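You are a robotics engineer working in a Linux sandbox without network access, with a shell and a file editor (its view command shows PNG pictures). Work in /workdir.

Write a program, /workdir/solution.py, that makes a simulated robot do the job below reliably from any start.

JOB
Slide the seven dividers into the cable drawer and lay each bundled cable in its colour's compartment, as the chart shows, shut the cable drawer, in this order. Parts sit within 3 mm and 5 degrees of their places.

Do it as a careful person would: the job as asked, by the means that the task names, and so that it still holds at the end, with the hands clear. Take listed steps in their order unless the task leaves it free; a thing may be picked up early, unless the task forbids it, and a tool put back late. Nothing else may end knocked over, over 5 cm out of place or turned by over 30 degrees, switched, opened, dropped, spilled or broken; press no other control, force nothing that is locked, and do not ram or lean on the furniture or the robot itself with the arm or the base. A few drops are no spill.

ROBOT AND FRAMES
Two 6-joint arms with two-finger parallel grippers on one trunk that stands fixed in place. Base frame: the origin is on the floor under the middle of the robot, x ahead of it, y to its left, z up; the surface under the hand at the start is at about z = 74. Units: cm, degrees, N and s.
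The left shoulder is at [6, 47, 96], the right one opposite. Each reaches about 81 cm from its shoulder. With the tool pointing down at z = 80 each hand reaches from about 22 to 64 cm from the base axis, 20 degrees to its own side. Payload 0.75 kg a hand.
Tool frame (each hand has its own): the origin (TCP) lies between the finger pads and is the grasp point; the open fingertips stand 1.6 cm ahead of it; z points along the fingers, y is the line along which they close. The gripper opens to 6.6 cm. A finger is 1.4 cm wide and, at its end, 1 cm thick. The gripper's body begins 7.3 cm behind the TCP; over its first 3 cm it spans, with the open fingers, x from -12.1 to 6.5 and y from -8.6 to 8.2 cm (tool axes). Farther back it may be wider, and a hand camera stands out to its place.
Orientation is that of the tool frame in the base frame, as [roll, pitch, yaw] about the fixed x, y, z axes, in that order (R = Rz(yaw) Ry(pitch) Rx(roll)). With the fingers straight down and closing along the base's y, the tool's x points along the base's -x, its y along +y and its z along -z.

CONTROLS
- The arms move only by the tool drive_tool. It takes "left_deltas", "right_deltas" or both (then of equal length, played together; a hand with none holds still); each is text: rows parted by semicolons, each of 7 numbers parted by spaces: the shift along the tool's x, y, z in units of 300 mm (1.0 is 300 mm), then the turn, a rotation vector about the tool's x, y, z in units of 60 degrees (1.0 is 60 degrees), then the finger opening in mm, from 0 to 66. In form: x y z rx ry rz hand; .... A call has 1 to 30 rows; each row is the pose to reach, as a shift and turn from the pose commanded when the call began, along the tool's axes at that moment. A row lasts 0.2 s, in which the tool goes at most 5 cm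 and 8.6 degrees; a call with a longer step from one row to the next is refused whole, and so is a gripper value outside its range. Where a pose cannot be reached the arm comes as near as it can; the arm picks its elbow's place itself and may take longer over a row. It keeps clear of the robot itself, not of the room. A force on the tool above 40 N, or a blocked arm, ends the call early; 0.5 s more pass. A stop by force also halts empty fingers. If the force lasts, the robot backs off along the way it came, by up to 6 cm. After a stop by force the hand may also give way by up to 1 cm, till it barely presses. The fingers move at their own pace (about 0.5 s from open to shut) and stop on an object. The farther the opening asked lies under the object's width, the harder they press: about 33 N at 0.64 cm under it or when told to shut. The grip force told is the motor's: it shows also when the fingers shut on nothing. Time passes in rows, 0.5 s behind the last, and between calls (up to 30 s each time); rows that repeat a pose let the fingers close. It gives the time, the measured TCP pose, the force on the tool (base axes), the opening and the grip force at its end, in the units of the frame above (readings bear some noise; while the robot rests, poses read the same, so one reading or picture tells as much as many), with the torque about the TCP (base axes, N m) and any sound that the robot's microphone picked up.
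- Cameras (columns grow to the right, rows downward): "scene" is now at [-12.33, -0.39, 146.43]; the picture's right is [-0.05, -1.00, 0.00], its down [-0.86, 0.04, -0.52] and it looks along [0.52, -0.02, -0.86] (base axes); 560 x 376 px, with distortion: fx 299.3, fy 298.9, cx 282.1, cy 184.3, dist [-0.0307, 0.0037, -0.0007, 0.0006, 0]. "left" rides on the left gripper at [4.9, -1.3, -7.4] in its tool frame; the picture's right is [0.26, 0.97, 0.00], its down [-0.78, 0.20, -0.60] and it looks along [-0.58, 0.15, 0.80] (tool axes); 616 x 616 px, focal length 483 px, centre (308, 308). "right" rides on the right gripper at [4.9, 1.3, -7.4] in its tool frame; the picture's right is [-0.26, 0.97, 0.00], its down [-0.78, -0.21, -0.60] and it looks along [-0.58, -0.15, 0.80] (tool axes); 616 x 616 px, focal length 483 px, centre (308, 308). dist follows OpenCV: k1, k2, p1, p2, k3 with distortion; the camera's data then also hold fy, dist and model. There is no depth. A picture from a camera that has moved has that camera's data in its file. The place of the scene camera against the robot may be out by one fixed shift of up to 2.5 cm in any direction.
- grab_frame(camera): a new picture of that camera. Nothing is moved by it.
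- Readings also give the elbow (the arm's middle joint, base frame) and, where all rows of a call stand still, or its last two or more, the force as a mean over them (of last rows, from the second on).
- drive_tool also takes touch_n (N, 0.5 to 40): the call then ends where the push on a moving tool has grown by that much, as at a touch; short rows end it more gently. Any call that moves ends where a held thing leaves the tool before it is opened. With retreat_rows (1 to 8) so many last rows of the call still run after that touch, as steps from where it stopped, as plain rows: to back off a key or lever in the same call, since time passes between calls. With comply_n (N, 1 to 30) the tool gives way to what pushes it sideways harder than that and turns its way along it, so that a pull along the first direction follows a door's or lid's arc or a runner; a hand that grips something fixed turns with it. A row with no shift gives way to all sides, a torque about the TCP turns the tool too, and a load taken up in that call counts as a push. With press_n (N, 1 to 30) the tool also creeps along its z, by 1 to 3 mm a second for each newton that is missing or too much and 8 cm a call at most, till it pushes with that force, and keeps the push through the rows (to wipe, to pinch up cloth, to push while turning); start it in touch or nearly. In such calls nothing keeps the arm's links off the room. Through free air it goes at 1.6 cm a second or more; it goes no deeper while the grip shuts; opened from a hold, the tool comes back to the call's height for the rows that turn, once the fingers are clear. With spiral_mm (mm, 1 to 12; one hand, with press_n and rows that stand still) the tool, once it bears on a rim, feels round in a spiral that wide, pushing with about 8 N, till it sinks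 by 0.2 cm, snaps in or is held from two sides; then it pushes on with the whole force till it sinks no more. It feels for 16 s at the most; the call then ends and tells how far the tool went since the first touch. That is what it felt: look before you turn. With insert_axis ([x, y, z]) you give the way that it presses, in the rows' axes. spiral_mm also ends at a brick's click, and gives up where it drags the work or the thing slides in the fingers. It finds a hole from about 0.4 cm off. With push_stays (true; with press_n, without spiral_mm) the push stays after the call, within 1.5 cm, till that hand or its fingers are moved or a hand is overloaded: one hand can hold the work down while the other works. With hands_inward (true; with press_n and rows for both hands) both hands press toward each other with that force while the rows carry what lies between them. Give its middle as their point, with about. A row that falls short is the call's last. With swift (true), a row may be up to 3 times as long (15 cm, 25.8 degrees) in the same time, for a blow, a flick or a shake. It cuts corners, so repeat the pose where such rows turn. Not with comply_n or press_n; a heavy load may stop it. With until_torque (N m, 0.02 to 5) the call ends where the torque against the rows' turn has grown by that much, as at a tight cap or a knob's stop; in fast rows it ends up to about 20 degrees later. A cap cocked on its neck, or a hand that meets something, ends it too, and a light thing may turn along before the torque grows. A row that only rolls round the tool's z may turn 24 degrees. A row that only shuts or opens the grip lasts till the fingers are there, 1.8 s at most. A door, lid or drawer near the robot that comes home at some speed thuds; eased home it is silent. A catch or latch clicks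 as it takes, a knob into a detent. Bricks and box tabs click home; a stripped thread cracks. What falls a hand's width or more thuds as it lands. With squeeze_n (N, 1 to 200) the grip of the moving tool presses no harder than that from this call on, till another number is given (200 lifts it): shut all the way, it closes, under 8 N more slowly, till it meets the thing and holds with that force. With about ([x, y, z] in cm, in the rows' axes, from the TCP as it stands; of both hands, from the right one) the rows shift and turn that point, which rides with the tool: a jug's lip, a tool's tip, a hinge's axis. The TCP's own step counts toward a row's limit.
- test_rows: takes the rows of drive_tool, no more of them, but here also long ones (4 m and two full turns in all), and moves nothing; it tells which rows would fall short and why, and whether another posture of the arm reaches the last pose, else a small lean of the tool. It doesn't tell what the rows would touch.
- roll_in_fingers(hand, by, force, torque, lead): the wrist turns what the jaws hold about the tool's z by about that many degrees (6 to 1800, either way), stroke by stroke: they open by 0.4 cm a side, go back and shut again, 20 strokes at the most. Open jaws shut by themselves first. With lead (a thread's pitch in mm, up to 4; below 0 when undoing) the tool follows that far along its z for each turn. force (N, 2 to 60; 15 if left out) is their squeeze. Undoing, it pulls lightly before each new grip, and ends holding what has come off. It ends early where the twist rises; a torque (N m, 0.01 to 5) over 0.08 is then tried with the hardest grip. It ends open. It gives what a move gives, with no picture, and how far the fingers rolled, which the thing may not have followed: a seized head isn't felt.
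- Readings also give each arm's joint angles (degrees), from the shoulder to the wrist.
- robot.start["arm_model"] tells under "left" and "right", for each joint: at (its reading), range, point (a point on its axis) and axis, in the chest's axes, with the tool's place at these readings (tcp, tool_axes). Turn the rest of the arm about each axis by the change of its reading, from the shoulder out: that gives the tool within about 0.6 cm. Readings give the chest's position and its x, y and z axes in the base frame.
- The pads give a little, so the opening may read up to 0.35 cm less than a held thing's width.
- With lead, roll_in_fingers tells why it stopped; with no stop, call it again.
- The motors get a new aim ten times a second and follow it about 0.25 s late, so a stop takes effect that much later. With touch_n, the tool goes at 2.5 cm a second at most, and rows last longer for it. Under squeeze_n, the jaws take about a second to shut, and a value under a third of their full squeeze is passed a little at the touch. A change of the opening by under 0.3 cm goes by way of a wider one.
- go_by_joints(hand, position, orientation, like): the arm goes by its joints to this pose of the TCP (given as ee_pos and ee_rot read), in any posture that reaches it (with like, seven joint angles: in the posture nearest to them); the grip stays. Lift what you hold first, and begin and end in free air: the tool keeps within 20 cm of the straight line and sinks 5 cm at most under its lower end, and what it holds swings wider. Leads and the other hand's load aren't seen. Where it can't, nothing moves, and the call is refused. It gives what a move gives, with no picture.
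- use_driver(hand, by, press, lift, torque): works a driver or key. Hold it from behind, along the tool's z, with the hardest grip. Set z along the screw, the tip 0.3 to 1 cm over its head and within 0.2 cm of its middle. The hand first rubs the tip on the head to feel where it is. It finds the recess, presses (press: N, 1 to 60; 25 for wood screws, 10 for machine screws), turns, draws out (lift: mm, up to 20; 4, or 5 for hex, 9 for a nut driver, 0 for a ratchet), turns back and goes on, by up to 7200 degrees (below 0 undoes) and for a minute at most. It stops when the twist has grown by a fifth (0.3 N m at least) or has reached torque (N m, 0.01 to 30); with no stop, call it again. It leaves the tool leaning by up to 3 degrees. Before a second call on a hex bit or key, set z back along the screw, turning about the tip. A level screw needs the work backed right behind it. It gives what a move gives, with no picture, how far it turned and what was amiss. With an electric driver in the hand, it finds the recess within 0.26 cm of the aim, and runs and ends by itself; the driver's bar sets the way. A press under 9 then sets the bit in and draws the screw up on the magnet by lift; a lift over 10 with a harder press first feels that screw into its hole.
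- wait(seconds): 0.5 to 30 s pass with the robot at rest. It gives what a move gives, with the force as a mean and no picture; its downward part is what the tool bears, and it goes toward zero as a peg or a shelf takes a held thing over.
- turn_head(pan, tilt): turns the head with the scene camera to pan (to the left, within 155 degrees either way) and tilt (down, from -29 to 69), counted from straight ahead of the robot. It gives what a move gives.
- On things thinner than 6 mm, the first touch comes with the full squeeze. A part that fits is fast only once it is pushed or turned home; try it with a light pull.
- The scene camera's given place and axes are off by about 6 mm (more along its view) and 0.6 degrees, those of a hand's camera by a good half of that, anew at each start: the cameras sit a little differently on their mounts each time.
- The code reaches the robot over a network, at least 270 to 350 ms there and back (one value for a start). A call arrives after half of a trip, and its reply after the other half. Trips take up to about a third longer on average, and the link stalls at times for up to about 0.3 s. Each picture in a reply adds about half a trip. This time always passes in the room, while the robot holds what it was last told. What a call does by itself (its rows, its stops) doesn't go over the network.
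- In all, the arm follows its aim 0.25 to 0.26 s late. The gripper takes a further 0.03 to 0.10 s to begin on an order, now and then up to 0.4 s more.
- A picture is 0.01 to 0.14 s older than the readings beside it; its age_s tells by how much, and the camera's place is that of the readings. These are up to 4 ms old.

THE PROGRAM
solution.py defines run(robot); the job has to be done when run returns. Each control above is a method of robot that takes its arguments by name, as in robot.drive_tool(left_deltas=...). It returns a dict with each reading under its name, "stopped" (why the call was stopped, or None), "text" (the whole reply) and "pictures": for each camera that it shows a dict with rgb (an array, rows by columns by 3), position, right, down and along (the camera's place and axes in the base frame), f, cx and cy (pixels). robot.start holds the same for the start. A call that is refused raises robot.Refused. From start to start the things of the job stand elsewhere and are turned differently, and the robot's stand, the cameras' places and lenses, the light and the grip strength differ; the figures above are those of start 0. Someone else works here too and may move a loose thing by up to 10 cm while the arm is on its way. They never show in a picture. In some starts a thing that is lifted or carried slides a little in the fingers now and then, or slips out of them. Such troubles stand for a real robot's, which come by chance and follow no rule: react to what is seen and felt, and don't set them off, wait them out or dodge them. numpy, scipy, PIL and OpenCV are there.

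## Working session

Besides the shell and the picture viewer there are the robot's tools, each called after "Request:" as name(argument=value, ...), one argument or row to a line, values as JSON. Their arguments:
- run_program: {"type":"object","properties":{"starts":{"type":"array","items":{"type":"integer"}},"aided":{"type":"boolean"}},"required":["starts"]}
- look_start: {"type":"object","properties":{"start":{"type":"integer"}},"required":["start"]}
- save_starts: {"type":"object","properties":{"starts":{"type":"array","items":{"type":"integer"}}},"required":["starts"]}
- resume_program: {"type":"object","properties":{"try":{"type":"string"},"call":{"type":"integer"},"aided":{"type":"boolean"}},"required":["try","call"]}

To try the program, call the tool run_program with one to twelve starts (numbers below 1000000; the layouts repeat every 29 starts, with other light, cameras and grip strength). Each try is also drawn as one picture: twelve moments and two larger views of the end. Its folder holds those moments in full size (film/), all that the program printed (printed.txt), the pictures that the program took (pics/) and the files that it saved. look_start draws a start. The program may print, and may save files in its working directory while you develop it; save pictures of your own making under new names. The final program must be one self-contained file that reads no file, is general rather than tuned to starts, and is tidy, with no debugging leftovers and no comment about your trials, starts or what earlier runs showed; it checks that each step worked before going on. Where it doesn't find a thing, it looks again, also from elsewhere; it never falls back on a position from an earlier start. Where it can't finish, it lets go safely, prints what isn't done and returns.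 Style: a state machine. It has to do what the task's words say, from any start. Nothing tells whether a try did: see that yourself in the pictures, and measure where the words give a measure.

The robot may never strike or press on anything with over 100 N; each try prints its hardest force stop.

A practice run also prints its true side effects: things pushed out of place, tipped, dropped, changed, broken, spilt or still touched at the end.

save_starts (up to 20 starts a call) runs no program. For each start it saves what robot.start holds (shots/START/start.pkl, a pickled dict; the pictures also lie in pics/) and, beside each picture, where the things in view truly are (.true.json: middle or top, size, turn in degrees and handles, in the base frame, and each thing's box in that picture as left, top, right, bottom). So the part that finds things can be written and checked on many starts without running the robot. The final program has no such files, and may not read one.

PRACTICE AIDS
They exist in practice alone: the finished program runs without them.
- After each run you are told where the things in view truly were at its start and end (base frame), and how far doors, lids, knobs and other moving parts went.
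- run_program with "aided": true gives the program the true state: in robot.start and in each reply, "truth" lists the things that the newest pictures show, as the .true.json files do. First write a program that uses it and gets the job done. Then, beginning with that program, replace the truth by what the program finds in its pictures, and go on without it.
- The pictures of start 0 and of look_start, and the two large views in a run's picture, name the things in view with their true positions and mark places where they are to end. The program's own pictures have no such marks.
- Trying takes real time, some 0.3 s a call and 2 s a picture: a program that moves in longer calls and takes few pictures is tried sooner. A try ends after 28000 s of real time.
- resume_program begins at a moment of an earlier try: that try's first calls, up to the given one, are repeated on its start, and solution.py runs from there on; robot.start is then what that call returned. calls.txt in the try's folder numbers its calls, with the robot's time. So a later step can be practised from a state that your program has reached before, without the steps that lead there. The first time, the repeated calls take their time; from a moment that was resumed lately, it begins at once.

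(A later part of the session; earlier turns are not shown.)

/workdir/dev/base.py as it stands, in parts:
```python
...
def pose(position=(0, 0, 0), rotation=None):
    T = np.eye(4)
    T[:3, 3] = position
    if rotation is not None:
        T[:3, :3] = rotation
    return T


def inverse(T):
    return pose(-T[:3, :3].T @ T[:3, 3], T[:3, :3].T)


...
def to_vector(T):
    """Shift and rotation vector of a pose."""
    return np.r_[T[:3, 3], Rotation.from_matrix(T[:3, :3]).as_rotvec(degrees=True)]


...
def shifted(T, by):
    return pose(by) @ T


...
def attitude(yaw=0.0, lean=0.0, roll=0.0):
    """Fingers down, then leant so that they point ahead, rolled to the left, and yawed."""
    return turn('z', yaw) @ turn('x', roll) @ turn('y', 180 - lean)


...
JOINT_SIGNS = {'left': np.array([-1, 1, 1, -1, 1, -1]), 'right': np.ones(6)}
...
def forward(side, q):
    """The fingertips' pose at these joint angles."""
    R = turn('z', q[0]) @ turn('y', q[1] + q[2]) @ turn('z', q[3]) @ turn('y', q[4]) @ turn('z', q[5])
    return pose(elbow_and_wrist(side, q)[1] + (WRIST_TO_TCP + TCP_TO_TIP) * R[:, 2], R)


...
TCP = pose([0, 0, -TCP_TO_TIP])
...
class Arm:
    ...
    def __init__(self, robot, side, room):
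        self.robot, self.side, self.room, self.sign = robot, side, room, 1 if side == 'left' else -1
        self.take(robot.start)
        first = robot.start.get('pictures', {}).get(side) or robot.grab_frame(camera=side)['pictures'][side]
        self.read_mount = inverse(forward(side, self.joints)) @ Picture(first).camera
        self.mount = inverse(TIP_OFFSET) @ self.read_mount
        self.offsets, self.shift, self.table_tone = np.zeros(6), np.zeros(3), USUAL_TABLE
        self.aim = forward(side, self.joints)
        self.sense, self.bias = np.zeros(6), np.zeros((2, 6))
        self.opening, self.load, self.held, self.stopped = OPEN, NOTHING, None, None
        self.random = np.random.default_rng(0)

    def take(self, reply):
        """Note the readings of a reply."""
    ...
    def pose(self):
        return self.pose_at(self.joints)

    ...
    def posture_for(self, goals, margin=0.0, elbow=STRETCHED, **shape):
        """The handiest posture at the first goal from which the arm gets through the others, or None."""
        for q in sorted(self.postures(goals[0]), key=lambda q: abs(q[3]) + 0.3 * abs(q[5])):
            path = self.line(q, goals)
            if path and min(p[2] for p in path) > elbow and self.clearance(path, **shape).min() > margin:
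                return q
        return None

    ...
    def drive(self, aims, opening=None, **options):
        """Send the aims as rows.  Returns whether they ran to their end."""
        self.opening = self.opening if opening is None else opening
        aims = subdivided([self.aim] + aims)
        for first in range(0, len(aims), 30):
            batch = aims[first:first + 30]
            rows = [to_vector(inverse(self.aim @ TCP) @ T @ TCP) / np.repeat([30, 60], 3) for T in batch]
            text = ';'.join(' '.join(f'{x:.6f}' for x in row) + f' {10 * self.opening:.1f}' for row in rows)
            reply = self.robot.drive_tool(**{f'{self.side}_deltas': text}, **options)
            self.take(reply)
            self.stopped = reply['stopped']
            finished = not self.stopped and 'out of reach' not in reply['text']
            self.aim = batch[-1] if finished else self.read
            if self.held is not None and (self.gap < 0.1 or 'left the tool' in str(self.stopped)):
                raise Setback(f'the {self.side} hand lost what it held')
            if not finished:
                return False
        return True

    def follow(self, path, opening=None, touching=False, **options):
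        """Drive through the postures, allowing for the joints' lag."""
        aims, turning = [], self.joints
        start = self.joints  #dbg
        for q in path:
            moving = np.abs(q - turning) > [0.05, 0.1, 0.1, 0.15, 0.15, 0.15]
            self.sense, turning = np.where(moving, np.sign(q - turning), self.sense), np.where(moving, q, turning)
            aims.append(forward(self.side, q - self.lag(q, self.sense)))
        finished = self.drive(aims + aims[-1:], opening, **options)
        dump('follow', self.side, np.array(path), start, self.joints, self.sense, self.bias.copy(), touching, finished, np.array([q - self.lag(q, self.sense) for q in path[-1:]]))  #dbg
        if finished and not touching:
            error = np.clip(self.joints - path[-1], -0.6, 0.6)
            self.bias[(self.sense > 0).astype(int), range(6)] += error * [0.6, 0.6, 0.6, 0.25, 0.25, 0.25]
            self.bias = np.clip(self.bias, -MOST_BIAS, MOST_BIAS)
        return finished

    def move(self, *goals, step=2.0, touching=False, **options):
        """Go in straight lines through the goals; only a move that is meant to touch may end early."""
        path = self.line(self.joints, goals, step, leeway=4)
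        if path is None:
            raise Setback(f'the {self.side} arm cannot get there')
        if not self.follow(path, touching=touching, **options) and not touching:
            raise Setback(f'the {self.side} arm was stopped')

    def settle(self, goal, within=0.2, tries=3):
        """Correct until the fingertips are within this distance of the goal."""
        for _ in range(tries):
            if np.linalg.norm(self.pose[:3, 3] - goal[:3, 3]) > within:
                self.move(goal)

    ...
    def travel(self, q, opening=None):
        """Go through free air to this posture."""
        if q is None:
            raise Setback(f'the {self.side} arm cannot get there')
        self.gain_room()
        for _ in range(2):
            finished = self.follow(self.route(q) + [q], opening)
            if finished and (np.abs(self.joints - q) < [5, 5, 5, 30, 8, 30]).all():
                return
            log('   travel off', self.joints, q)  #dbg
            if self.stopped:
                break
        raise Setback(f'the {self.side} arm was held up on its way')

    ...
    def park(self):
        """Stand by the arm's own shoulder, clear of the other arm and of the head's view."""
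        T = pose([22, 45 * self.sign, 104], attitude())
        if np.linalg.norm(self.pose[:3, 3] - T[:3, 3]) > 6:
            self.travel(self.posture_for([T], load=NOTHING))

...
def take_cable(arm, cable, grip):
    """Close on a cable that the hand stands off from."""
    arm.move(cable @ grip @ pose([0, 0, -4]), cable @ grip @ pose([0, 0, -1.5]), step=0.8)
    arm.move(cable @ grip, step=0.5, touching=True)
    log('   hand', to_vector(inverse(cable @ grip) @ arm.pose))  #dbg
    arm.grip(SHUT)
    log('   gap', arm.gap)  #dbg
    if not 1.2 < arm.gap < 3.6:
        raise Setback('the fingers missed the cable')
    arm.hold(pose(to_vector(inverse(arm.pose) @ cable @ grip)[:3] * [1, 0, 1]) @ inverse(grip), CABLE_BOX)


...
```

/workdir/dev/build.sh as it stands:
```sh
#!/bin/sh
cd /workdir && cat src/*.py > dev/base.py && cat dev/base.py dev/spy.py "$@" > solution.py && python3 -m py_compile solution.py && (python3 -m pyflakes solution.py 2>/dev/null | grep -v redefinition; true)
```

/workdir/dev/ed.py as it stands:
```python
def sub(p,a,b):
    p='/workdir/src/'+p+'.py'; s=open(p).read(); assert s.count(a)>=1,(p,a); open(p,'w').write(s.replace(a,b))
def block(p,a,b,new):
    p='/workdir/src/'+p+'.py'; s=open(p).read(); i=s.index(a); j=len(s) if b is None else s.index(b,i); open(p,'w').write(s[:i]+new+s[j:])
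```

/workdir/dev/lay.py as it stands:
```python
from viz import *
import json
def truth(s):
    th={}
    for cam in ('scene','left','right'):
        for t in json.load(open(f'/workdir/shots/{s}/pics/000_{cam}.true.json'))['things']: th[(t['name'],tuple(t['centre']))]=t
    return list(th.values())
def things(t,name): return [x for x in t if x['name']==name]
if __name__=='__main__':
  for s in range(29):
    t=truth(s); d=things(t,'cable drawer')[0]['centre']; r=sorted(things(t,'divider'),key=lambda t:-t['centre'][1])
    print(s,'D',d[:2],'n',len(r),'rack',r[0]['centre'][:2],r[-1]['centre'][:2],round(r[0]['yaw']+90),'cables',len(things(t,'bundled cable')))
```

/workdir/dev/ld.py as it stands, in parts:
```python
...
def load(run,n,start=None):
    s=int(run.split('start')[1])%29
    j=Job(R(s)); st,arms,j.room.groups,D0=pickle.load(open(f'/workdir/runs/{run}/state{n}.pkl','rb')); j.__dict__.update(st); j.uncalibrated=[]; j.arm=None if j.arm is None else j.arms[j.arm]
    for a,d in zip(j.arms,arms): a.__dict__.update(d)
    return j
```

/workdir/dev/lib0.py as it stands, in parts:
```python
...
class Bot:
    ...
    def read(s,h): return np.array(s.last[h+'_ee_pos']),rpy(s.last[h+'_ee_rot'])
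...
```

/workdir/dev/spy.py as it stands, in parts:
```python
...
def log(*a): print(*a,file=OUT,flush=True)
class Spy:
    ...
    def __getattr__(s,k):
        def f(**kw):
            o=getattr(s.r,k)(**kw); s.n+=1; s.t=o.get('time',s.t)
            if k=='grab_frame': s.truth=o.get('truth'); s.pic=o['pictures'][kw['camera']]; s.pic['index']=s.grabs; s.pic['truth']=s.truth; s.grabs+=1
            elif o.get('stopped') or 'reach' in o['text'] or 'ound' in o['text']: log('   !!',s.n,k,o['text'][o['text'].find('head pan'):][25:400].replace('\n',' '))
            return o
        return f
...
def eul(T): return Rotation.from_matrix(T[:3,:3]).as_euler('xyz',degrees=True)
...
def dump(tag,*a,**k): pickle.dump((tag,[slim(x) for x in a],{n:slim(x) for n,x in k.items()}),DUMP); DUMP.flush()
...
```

```bash
cd /workdir; grep -h '!!' runs/03*/log.txt | cut -c1-260 | sed -E 's/^ +!! [0-9]+//' | sed -E 's/[0-9]+(\.[0-9]+)?/N/g' | sort | uniq -c | sort -rn | head; cat > dev/t_g.py <<'E'
import sys; sys.path.insert(0,'/workdir/dev')
from fake import *
def follows(run):
    f=open(f'/workdir/runs/{run}/dump.pkl','rb')
    while True:
        try: t,a,k=pickle.load(f)
        except EOFError: return
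        if t=='follow': yield a
for r in sorted(glob.glob('runs/03*')):
  F=list(follows(r[5:]))
  for S in ('left','right'):
    o=[]
    for i,(side,path,start,end,sense,bias,touching,finished,aim) in enumerate(F):
        if side!=S: continue
        if not finished: o.append('STOP')
        if path[-1][1]<-25 and abs(path[-1][0])<10:
            A=forward(side,aim[0]); B=forward(side,end); d=(B-A)[:3,3]; o.append('%.1f,%.1f,%.1f'%tuple(d))
    print(r[14:],S[0],*o[:3],'..',*o[-5:], o.count('STOP'))
E
python3 dev/t_g.py | head -50
```

```text
      3  drive_tool N]
      1  drive_tool N] stopped in row N (right hand): the held thing left the tool; the commanded pose is now the measured one
      1  drive_tool .N]
103 l 0.0,-0.0,-0.0 0.0,-0.2,-0.1 0.0,-0.1,-0.0 .. 0.0,-0.0,-0.0 0.0,-0.2,-0.1 0.0,-0.1,-0.0 0.2,-0.2,-0.2 0.2,-0.0,-0.2 0
103 r 0.1,-0.0,-0.1 -0.1,-0.1,-0.5 -0.1,-0.1,-0.3 .. 0.1,-0.0,-0.1 -0.1,-0.1,-0.5 -0.1,-0.1,-0.3 0
107 l -0.1,-0.2,-0.1 0.1,-0.2,0.0 0.2,0.1,0.0 .. 0.2,-0.0,-0.1 0.2,-0.1,-0.1 0.2,-0.0,0.0 0.1,-0.0,0.1 0.0,-0.1,0.1 0
107 r -0.0,0.1,-0.2 0.0,0.0,-0.1 0.2,0.1,0.0 .. 0.1,-0.0,-0.1 0.1,0.1,-0.2 0.1,-0.0,-0.1 0.1,-0.1,-0.2 0.0,-0.0,-0.1 0
109 l 0.1,-0.0,-0.1 0.1,-0.0,-0.2 0.1,-0.1,-0.1 .. 0.1,-0.0,-0.1 0.1,-0.0,-0.2 0.1,-0.1,-0.1 0.0,-0.0,-0.1 0
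109 r 0.1,-0.0,0.1 .. 0.1,-0.0,0.1 0
87 l -0.1,-0.1,-0.2 0.3,-0.1,-0.1 0.1,0.1,-0.1 .. STOP 0.2,0.0,-0.2 0.2,-0.0,-0.2 0.1,-0.0,-0.2 0.0,-0.2,-0.3 1
87 r 0.2,0.2,-0.0 -0.4,-0.1,-0.3 0.3,0.2,0.3 .. -0.1,-0.0,-0.5 0.3,0.1,-0.0 0.2,-0.1,-0.1 0.3,-0.0,0.0 0.1,0.1,-0.0 0
90 l 0.2,-0.1,0.0 0.2,-0.1,0.0 0.2,-0.0,0.0 .. 0.2,-0.0,0.1 0.2,-0.0,-0.0 0.2,-0.1,0.1 0.2,-0.1,-0.0 0.1,-0.1,0.0 0
90 r 0.2,0.0,-0.0 -0.1,0.1,-0.5 -0.1,0.0,-0.4 .. -0.2,0.1,-0.5 0.1,0.1,0.0 0.2,0.1,0.1 -0.0,0.0,-0.0 0.1,0.1,-0.0 0
91 l 0.1,-0.0,0.0 0.1,0.0,0.0 0.1,0.0,-0.1 .. 0.1,-0.0,0.0 0.1,0.0,0.1 0.0,-0.0,0.0 0.0,0.1,0.0 0.1,0.1,0.0 0
91 r 0.2,0.1,-0.0 -0.2,-0.1,-0.7 -0.2,-0.0,-0.5 .. 0.0,0.0,-0.2 -0.2,0.0,-0.2 -0.1,0.0,-0.2 0.1,0.0,-0.2 -0.2,-0.0,-0.1 0
95 l -0.1,0.0,0.0 .. -0.1,0.0,0.0 0
95 r 0.1,0.1,-0.1 -0.1,-0.1,-0.4 0.0,-0.1,-0.0 .. 0.1,0.0,-0.3 0.1,0.1,-0.1 0.1,0.0,0.0 0.1,0.0,0.0 0.2,0.2,-0.1 0
98 l 0.2,-0.2,-0.0 0.2,0.0,0.0 0.3,-0.1,0.0 .. 0.2,0.0,-0.1 0.2,0.0,-0.0 0.2,-0.1,0.1 0.2,-0.1,0.1 0.2,-0.2,0.1 0
98 r 0.2,0.1,-0.1 -0.2,0.0,-0.5 -0.1,0.0,-0.4 .. 0.2,0.0,-0.1 0.1,0.0,-0.1 0.1,0.1,-0.0 0.1,0.0,0.0 0.0,0.0,-0.1 0
118 l 0.0,0.1,-0.1 STOP .. 0.0,0.1,-0.1 STOP 1
118 r 0.1,0.1,0.1 -0.0,0.1,-0.4 -0.0,0.0,-0.3 .. 0.2,0.1,-0.1 0.1,-0.0,-0.1 0.1,0.1,-0.2 0.1,0.1,-0.2 0.2,0.1,-0.1 0
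121 l -0.1,-0.0,-0.0 0.3,-0.1,-0.0 0.1,-0.0,-0.0 .. 0.1,-0.1,-0.0 0.1,-0.2,-0.0 0.1,-0.1,-0.0 0.2,-0.1,0.0 -0.1,-0.1,0.0 0
121 r -0.0,0.0,-0.1 -0.1,-0.1,-0.3 -0.0,0.0,-0.3 .. -0.1,-0.0,-0.3 0.2,0.0,0.1 0.1,0.1,0.0 0.1,0.0,0.0 0.2,-0.0,-0.0 0
122 l 0.0,-0.1,0.2 .. 0.0,-0.1,0.2 0
122 r -0.1,-0.0,-0.0 -0.3,-0.0,-0.4 -0.2,0.0,-0.4 .. -0.3,0.1,0.2 -0.7,0.1,0.2 -0.5,0.0,-0.1 -0.5,0.0,0.1 -0.4,0.2,-0.2 1
123 l -0.0,-0.0,-0.1 0.2,0.0,-0.0 0.1,-0.0,-0.1 .. 0.2,0.0,-0.0 0.1,-0.0,-0.1 0.0,-0.0,-0.1 0.3,-0.0,0.1 0.2,0.0,0.0 0
123 r -0.2,0.1,0.1 .. -0.2,0.1,0.1 0
126 l -0.0,-0.1,-0.2 0.3,-0.1,-0.1 0.2,0.0,-0.1 .. 0.2,-0.1,-0.1 0.4,0.0,-0.3 0.2,-0.0,-0.1 0.3,0.1,-0.1 0.1,0.0,-0.2 0
126 r -0.0,0.0,0.0 -0.2,-0.1,-0.5 -0.2,0.0,-0.4 .. 0.0,-0.1,0.0 -0.4,0.1,-0.5 0.1,0.0,-0.0 -0.1,-0.0,0.0 0.0,-0.1,-0.1 0
128 l 0.1,0.0,0.0 0.0,-0.0,-0.2 0.1,-0.0,-0.1 .. -0.0,0.0,-0.1 0.1,-0.0,-0.0 0.1,0.1,0.1 0.2,-0.2,-0.0 0.1,0.0,-0.1 0
128 r 0.1,0.1,-0.0 .. 0.1,0.1,-0.0 0
130 l -0.1,0.1,-0.1 0.0,-0.1,-0.0 0.2,0.1,-0.2 .. 0.2,0.1,-0.2 0.1,0.1,-0.0 0.2,-0.1,-0.1 -0.0,-0.0,-0.1 0.4,-0.3,-0.1 0
130 r 0.3,-0.0,-0.2 -0.5,-0.2,-0.3 0.2,0.4,-0.5 .. -0.3,-0.1,0.1 -0.4,-0.1,0.3 -0.6,-0.0,0.2 -0.3,0.0,0.5 -0.6,-0.2,0.5 1
131 l 0.2,-0.2,0.1 0.2,-0.1,0.1 0.2,-0.2,0.1 .. 0.3,-0.2,-0.1 0.2,-0.1,0.0 0.3,-0.0,0.0 0.3,-0.1,0.1 0.2,-0.0,0.1 0
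131 r 0.0,-0.0,-0.1 -0.2,-0.0,-0.5 0.1,-0.1,-0.1 .. -0.0,-0.1,-0.4 -0.1,0.1,-0.5 0.2,0.0,-0.1 0.1,0.1,-0.1 0.1,0.1,-0.1 0
132 l -0.0,0.0,-0.4 0.2,0.3,0.1 -0.0,-0.0,-0.2 .. 0.2,0.3,0.1 -0.0,-0.0,-0.2 0.1,0.1,-0.3 0.0,-0.1,-0.3 0.1,-0.1,-0.4 0
132 r 0.1,0.3,0.1 .. 0.1,0.3,0.1 0
138 l 0.1,-0.1,-0.1 0.1,0.0,-0.1 0.1,0.0,-0.1 .. 0.1,0.0,-0.1 0.1,0.0,-0.1 0.1,-0.1,-0.0 0.1,-0.1,-0.2 0.1,-0.1,-0.2 0
138 r -0.0,-0.0,-0.0 -0.0,-0.0,0.3 .. -0.0,-0.0,-0.0 -0.0,-0.0,0.3 0
```

```bash
cd /workdir; grep -n '!!' runs/031_start130/log.txt runs/031_start122/log.txt runs/031_start118/log.txt | cut -c1-200; ls runs/031_start130; grep -E "^(325|326|327)[ :.]" runs/031_start130/calls.txt | cut -c1-300; grep -h -r "out of reach" runs/*/printed.txt runs/*/log.txt 2>/dev/null | cut -c1-500 | head -5
```

```text
runs/031_start130/log.txt:352:   !! 326 drive_tool .0]
runs/031_start122/log.txt:264:   !! 273 drive_tool 0]
runs/031_start118/log.txt:180:   !! 164 drive_tool 0]
calls.txt
dump.pkl
film
film.png
log.txt
pics
printed.txt
solution.py
state317.pkl
state324.pkl
state335.pkl
state360.pkl
325 690.1 s drive_tool
326 691.1 s drive_tool
327 692.5 s drive_tool
take_divider: the next divider is out of reach
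take_divider: the next divider is out of reach
take_divider: the next divider is out of reach
take_divider: the next divider is out of reach
take_divider: the next divider is out of reach
```

```bash
cd /workdir; cat > dev/x_reach.py <<'E'
def dev_run(job):
    r=job.robot; arm=job.arms[1]
    arm.park()
    P=arm.aim.copy()
    def show(t): print(t,'read-aim',to_vector(inverse(arm.aim)@arm.read),'base',(arm.read-arm.aim)[:3,3],arm.joints)
    show('park')
    T=pose([40,-20,100],attitude(0,20)); arm.travel(arm.posture_for([T])); show('mid'); M=arm.aim.copy()
    q=arm.joints.copy()
    far=[shifted(M,[k*3,0,0]) for k in range(1,11)]
    rows=[to_vector(inverse(M@TCP)@X@TCP)/np.repeat([30,60],3) for X in far+far[-2::-1]+[M,M]]
    o=r.drive_tool(right_deltas=';'.join(' '.join(f'{x:.6f}' for x in row)+' 66' for row in rows)); arm.take(o); print(o['text'][-700:],o['stopped'],list(o)); show('out and back')
    rows=[to_vector(inverse(M@TCP)@X@TCP)/np.repeat([30,60],3) for X in far+far[-1:]]
    o=r.drive_tool(right_deltas=';'.join(' '.join(f'{x:.6f}' for x in row)+' 66' for row in rows)); arm.take(o); print(o['text'][-500:],o['stopped']); show('out')
    arm.aim=arm.read; arm.drive([M,M]); show('back')
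    X=M@TCP
    o=r.go_by_joints(hand='right',position=X[:3,3].tolist(),orientation=eul(X).tolist(),like=o['right_joint angles']); arm.take(o); print(o['text'][-400:],r.t); show('gbj')
    arm.drive([M,M]); show('hold')
    arm.drive([shifted(M,[3,0,0]),M,M]); show('hold')
E
sh dev/build.sh dev/x_reach.py
```

```text
(no output)
```

Request:
run_program(
  starts=[0],
)

```text
start 0: the program ran to its end; ended at 17 s after 8 calls; force stops 0; side effects: none; picture: runs/037_start0/film.png
truly, at the start (base frame, cm): divider middle [35.3, -31.3, 76.6], turned -68.0 degrees; divider middle [36.5, -34.1, 76.6], turned -68.0 degrees; divider middle [37.7, -37.0, 76.6], turned -68.0 degrees; divider middle [38.9, -39.9, 76.6], turned -68.0 degrees; divider middle [40.1, -42.7, 76.6], turned -68.0 degrees; divider middle [41.2, -45.6, 76.6], turned -68.0 degrees; divider middle [42.4, -48.4, 76.6], turned -68.0 degrees; bundled cable middle [43.8, -2.3, 75.1], turned 103.0 degrees; bundled cable middle [37.0, -24.3, 75.1], turned 7.0 degrees; bundled cable middle [33.8, 38.1, 75.1], turned -102.0 degrees; bundled cable middle [36.1, -15.2, 75.1], turned 168.0 degrees; bundled cable middle [36.0, 8.8, 75.1], turned -168.0 degrees; bundled cable middle [42.5, 22.7, 75.1], turned -152.0 degrees; bundled cable middle [29.9, -2.6, 75.1], turned -70.0 degrees; bundled cable middle [45.7, 41.1, 75.1], turned 167.0 degrees; cable drawer middle [53.4, -6.5, 77.1], slid to 17.0 (shut 0.0, open 17.0)
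truly, at the end (base frame, cm): divider middle [35.3, -31.3, 76.6], turned -68.0 degrees; divider middle [36.5, -34.1, 76.6], turned -68.0 degrees; divider middle [37.7, -37.0, 76.6], turned -68.0 degrees; divider middle [38.9, -39.9, 76.6], turned -68.0 degrees; divider middle [40.1, -42.7, 76.6], turned -68.0 degrees; divider middle [41.2, -45.6, 76.6], turned -68.0 degrees; divider middle [42.4, -48.4, 76.6], turned -68.0 degrees; bundled cable middle [43.8, -2.3, 75.1], turned 103.0 degrees; bundled cable middle [37.0, -24.3, 75.1], turned 7.0 degrees; bundled cable middle [33.8, 38.1, 75.1], turned -102.0 degrees; bundled cable middle [36.1, -15.2, 75.1], turned 168.0 degrees; bundled cable middle [36.0, 8.8, 75.1], turned -168.0 degrees; bundled cable middle [42.5, 22.7, 75.1], turned -152.0 degrees; bundled cable middle [29.9, -2.6, 75.1], turned -70.0 degrees; bundled cable middle [45.7, 41.1, 75.1], turned 167.0 degrees; cable drawer middle [53.4, -6.5, 77.1], slid to 17.0 (shut 0.0, open 17.0)
truly, parts that move: cable drawer slides from 0 (shut) to 170 (open) mm: 170 at the start, 170 to 170 on the way, 170 at the end
9.7, 93.9, 27.4]
right_elbow: [29.77, -33.54, 109.65]
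right hand out of reach, approached as far as the arm can: row 8 (row 8: the arm is stretched; short by 3.0 cm and 0.0 degrees)
right joints allow a turn about the tool's z of: [140.0, -200.0]
chest position: [-0.02, 0.01, 95.98]
chest axes: [[1.0, 0.0, 0.0], [0.0, 1.0, 0.0], [0.0, 0.0, 1.0]]
head pan, tilt: [-2.6, 58.9] None ['stopped', 'text', 'time', 'left_ee_pos', 'left_ee_rot', 'left_force', 'left_torque', 'left_finger_gap', 'left_grip_force', 'left_joint angles', 'left_elbow', 'right_ee_pos', 'right_ee_rot', 'right_force', 'right_torque', 'right_finger_gap', 'right_grip_force', 'right_joint angles', 'right_elbow', 'right hand out of reach, approached as far as the arm can', "right joints allow a turn about the tool's z of", 'chest position', 'chest axes', 'head pan, tilt', 'pictures']
out and back read-aim [-19.72   0.09   7.37  -0.    -0.07   0.17] base [21.05  0.16  0.2 ] [29.58 52.66 14.76 -9.7  93.67 27.41]
6]
right_torque: [0.0, -0.2, -0.02]
right_finger_gap: 6.6
right_grip_force: 0.0
right_joint angles: [29.6, 53.7, 0.0, 13.4, -9.7, 94.5, 27.1]
right_elbow: [30.05, -33.12, 108.9]
right hand out of reach, approached as far as the arm can: row 1 (row 1: the arm is stretched; short by 2.8 cm and 0.0 degrees)
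right joints allow a turn about the tool's z of: [140.0, -200.0]
chest position: [-0.02, 0.01, 95.98]
chest axes: [[1.0, 0.0, 0.0], [0.0, 1.0, 0.0], [0.0, 0.0, 1.0]]
head pan, tilt: [-2.6, 58.9] None
out read-aim [-19.58   0.08   7.72   0.12   0.33  -0.01] base [21.05  0.16 -0.17] [29.55 53.02 14.72 -9.62 93.78 27.25]
back read-aim [ 0.01 -0.2   0.77  0.32  0.13 -0.29] base [ 0.27 -0.19 -0.72] [ 44.7    5.55  94.44 -15.76  65.45  49.11]
 [40.07, -19.95, 101.35]
right_ee_rot: [-179.9, 20.2, -179.8]
right_force: [-2.8, -2.7, -1.2]
right_torque: [0.12, -0.26, 0.06]
right_finger_gap: 6.6
right_grip_force: 0.1
right_joint angles: [44.9, 5.5, 0.0, 94.5, -15.5, 66.2, 49.2]
right_elbow: [12.07, -40.94, 125.19]
chest position: [-0.02, 0.01, 95.98]
chest axes: [[1.0, 0.0, 0.0], [0.0, 1.0, 0.0], [0.0, 0.0, 1.0]]
head pan, tilt: [-2.6, 58.9] 13.8
gbj read-aim [ 0.36 -0.26  0.73  0.65  0.83 -0.2 ] base [-0.08 -0.25 -0.81] [ 44.88   5.5   94.49 -15.47  66.21  49.25]
hold read-aim [ 0.37 -0.24  0.71  0.62  0.83 -0.29] base [-0.09 -0.23 -0.8 ] [ 44.9    5.49  94.48 -15.45  66.21  49.16]
hold read-aim [ 0.43 -0.06  1.08  0.85  1.43 -0.48] base [-0.01 -0.05 -1.17] [ 44.89   6.32  93.96 -15.15  66.47  48.91]
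```

```bash
cd /workdir; python3 - <<'E'
import sys; sys.path.insert(0,'dev')
from ed import *
sub('g_arm',"        self.aim = forward(side, self.joints)\n","        self.aim, self.adrift = forward(side, self.joints), False\n")
sub('g_arm',"""            self.aim = batch[-1] if finished else self.read
""","""            self.aim, self.adrift = (batch[-1], self.adrift) if finished else (self.read, True)
""")
sub('g_arm',"""    def follow(self, path,""",'''    def anchor(self):
        """Give the arm its aim outright.  Rows count from the last aim, which a call that ends early leaves in doubt."""
        T, self.adrift = self.aim @ TCP, False
        angles = Rotation.from_matrix(T[:3, :3]).as_euler('xyz', degrees=True)
        like = np.insert(self.joints * JOINT_SIGNS[self.side], 2, 0)
        try:
            self.take(self.robot.go_by_joints(hand=self.side, position=T[:3, 3].tolist(), orientation=angles.tolist(),
                                              like=like.tolist()))
        except self.robot.Refused:
            self.adrift = True
        log('   anchored', self.robot.n, self.adrift, self.joints - np.delete(like, 2) * JOINT_SIGNS[self.side])  #dbg

    def follow(self, path,''')
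sub('g_arm',"""        if finished and not touching:
            error = np.clip(self.joints - path[-1], -0.6, 0.6)
            self.bias[(self.sense > 0).astype(int), range(6)] += error * [0.6, 0.6, 0.6, 0.25, 0.25, 0.25]
""","""        error = self.joints - path[-1]
        if finished and not touching and (path[-1][2] > 45 or abs(error[2]) < 2.5):
            self.bias[(self.sense > 0).astype(int), range(6)] += np.clip(error, -0.6, 0.6) * np.repeat([0.6, 0.25], 3)
""")
sub('g_arm',"""            if finished and (np.abs(self.joints - q) < [5, 5, 5, 30, 8, 30]).all():
                return
""","""            if finished and (np.abs(self.joints - q) < [5, 6, 10, 30, 8, 30]).all():
                if self.adrift and q[2] > 55 and abs(q[4]) > 25:
                    self.anchor()
                return
""")
sub('i_cables',"""    arm.move(cable @ grip @ pose([0, 0, -4]), cable @ grip @ pose([0, 0, -1.5]), step=0.8)
""","""    near = cable @ grip @ pose([0, 0, -1.5])
    arm.move(cable @ grip @ pose([0, 0, -4]), near, step=0.8)
    arm.settle(near, 0.7, 2)
""")
s=open('dev/spy.py').read()
s=s.replace("""o['text'][o['text'].find('head pan'):][25:400].replace('\\n',' '))""","""o.get('stopped'),[l for l in o['text'].split('\\n') if 'reach' in l or 'ound' in l])""")
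open('dev/spy.py','w').write(s)
E
grep -n '!!' dev/spy.py | cut -c1-250; grep -n "touch_n\|press_n\|comply\|spiral" src/*.py | head; sed -n 175,270p src/h_dividers.py
```

```text
11:            elif o.get('stopped') or 'reach' in o['text'] or 'ound' in o['text']: log('   !!',s.n,k,o.get('stopped'),[l for l in o['text'].split('\n') if 'reach' in l or 'ound' in l])
            place = pose([x + ahead, 0, z], turn('z', -taker.sign * swing) @ turn('y', pitch) @ turn('x', -taker.sign * roll))
            if room > 0.5:
                cost = giver.strain(place @ giving) + taker.strain(place @ grip) + (z + ahead / 2) / 8 + 1 / room
                options.append((cost, place @ giving, place))
    return [option[1:] for option in sorted(options, key=lambda option: option[0]) if option[0] < np.inf]


class Insertion:
    """Steers a held divider into its groove by sight: over the front panel, into line, and down."""

    def __init__(self, arm, drawer, groove, filled):
        self.arm, self.drawer, self.groove, self.filled = arm, drawer, groove, filled
        self.sidesteps, self.aside = itertools.cycle((0.12, -0.12, 0.0)), 0.0
        self.clear, self.pull = 0.15, 0.25

    def goal(self, x, z, y=0.0):
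        return self.drawer @ shifted(in_groove(self.groove, x, z), [0, self.aside + y, 0]) @ inverse(self.arm.held)

    def sight(self, drawer_too):
        """Look afresh.  Returns the divider's near and far foot, measured from the middle of the groove."""
        arm, picture = self.arm, self.arm.look()
        drawer = track_drawer(picture, self.drawer, self.filled) if drawer_too else None
        self.drawer = self.drawer if drawer is None else drawer
        if not see_held_divider(arm, picture, [(self.drawer, [FRONT_PANEL])]):
            raise Setback('the divider cannot be made out in the fingers')
        feet = apply(inverse(self.drawer) @ arm.pose @ arm.held, DIVIDER_FEET) - [0, groove_y(self.groove), 0]
        log('    sight', arm.robot.n, feet[0], feet[1], drawer_too and drawer is not None, 'true', true_divider(arm, self.groove), 'F', arm.force)  #dbg
        return feet

    def run(self):
        state = self.above_panel
        for _ in range(30):
            state = state(self.sight(state in (self.above_panel, self.behind_panel)))
            if state is None:
                return
        raise Setback('the divider does not enter its groove')

    def correct(self, feet, top, bottom):
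        """The joints overshoot when they reverse, so a correction goes on downward if there is room."""
        height = feet[:, 2].mean() - 0.15
        height = min(height, top) if height > bottom else top + 0.4 * (height < bottom - 0.3)
        self.arm.move(self.goal(self.clear, height), step=0.5, touching=feet[:, 2].min() < WALL_TOP + 0.1)

    def above_panel(self, feet):
        ahead = feet[0, 0] + DIVIDER[0] / 2 - self.clear
        if -0.15 < ahead < 0.4 and np.abs(feet[:, 1]).max() < 0.4 and feet[0, 2] < 7.2:
            self.correct(feet, 4.9, 4.3)
            return self.behind_panel
        self.correct(feet, 6.5, 5.75)
        return self.above_panel

    def behind_panel(self, feet):
        """Once in line, go down with the near end drawn against the panel, which drags it towards the shoulder."""
        if feet[0, 2] > PANEL_TOP - 0.1 and feet[0, 2] > feet[1, 2] + 0.45:
            self.clear = min(self.clear + 0.15, 0.5)
            self.correct(feet, 6.5, 5.75)
            return self.above_panel
        if np.abs(feet[:, 1] - self.aside).max() < 0.16 and feet[:, 2].max() < PANEL_TOP - 0.15:
            self.arm.move(*(self.goal(-self.pull, z, -0.05 * self.arm.sign) for z in (4.2, 2.4)), step=0.25, touching=True)
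            return self.entering
        self.correct(feet, 4.9, 4.3)
        return self.behind_panel

    def entering(self, feet):
        """Go a little deeper if it is not plain whether the higher end is in."""
        if not 3.25 <= feet[:, 2].max() < 3.55:
            return self.entered(feet)
        self.arm.move(self.goal(-self.pull, 1.7), step=0.25, touching=True)
        return self.entered

    def entered(self, feet):
        """Go on down if both ends are in; else back off, to try again away from where the higher end is caught."""
        if feet[:, 2].max() < 3.25:
            self.arm.move(self.goal(-0.2, deepest(self.groove, self.arm.held) - 0.15, -self.aside), step=0.4, touching=True)
            return None
        caught = feet[feet[:, 2].argmax()]
        self.aside = np.clip(self.aside - 0.7 * caught[1], -0.25, 0.25) if abs(caught[1]) > 0.15 else next(self.sidesteps)
        self.pull = min(self.pull + 0.12 * (caught[0] > HALF_INSIDE), 0.6)
        self.arm.rise(5.0 - feet[:, 2].mean())
        return self.behind_panel


def seat_of(picture, drawer, groove, filled):
    """How high the near and the far foot of the divider in this groove stand; None if none shows there."""
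    seat = pose([0, groove_y(groove), DIVIDER[2] / 2])
    hiding = [(drawer, DRAWER_SOLIDS + divider_solids(set(filled) - {groove}))]
    search = pose_grid([0], span(0.1, 0.1), np.arange(-0.2, 2.5, 0.1), [0], span(4, 0.8), [0])
    divider, fit = fit_divider(picture, drawer @ seat, search, [0.1, 0.05, 2, 0.5, 4, 0.2], hiding=hiding)
    feet = apply(inverse(drawer) @ divider, DIVIDER_FEET)
    log('    seat', groove, feet[0], feet[1], fit.count, round(fit.share, 2))  #dbg
    return feet[:, 2] if fit.count > 80 and fit.share > 0.5 else None
```

```bash
cd /workdir; sh dev/build.sh; python3 -c "import ast;ast.parse(open('solution.py').read())"; cp -r src keep/src_038
```

```text
(no output)
```

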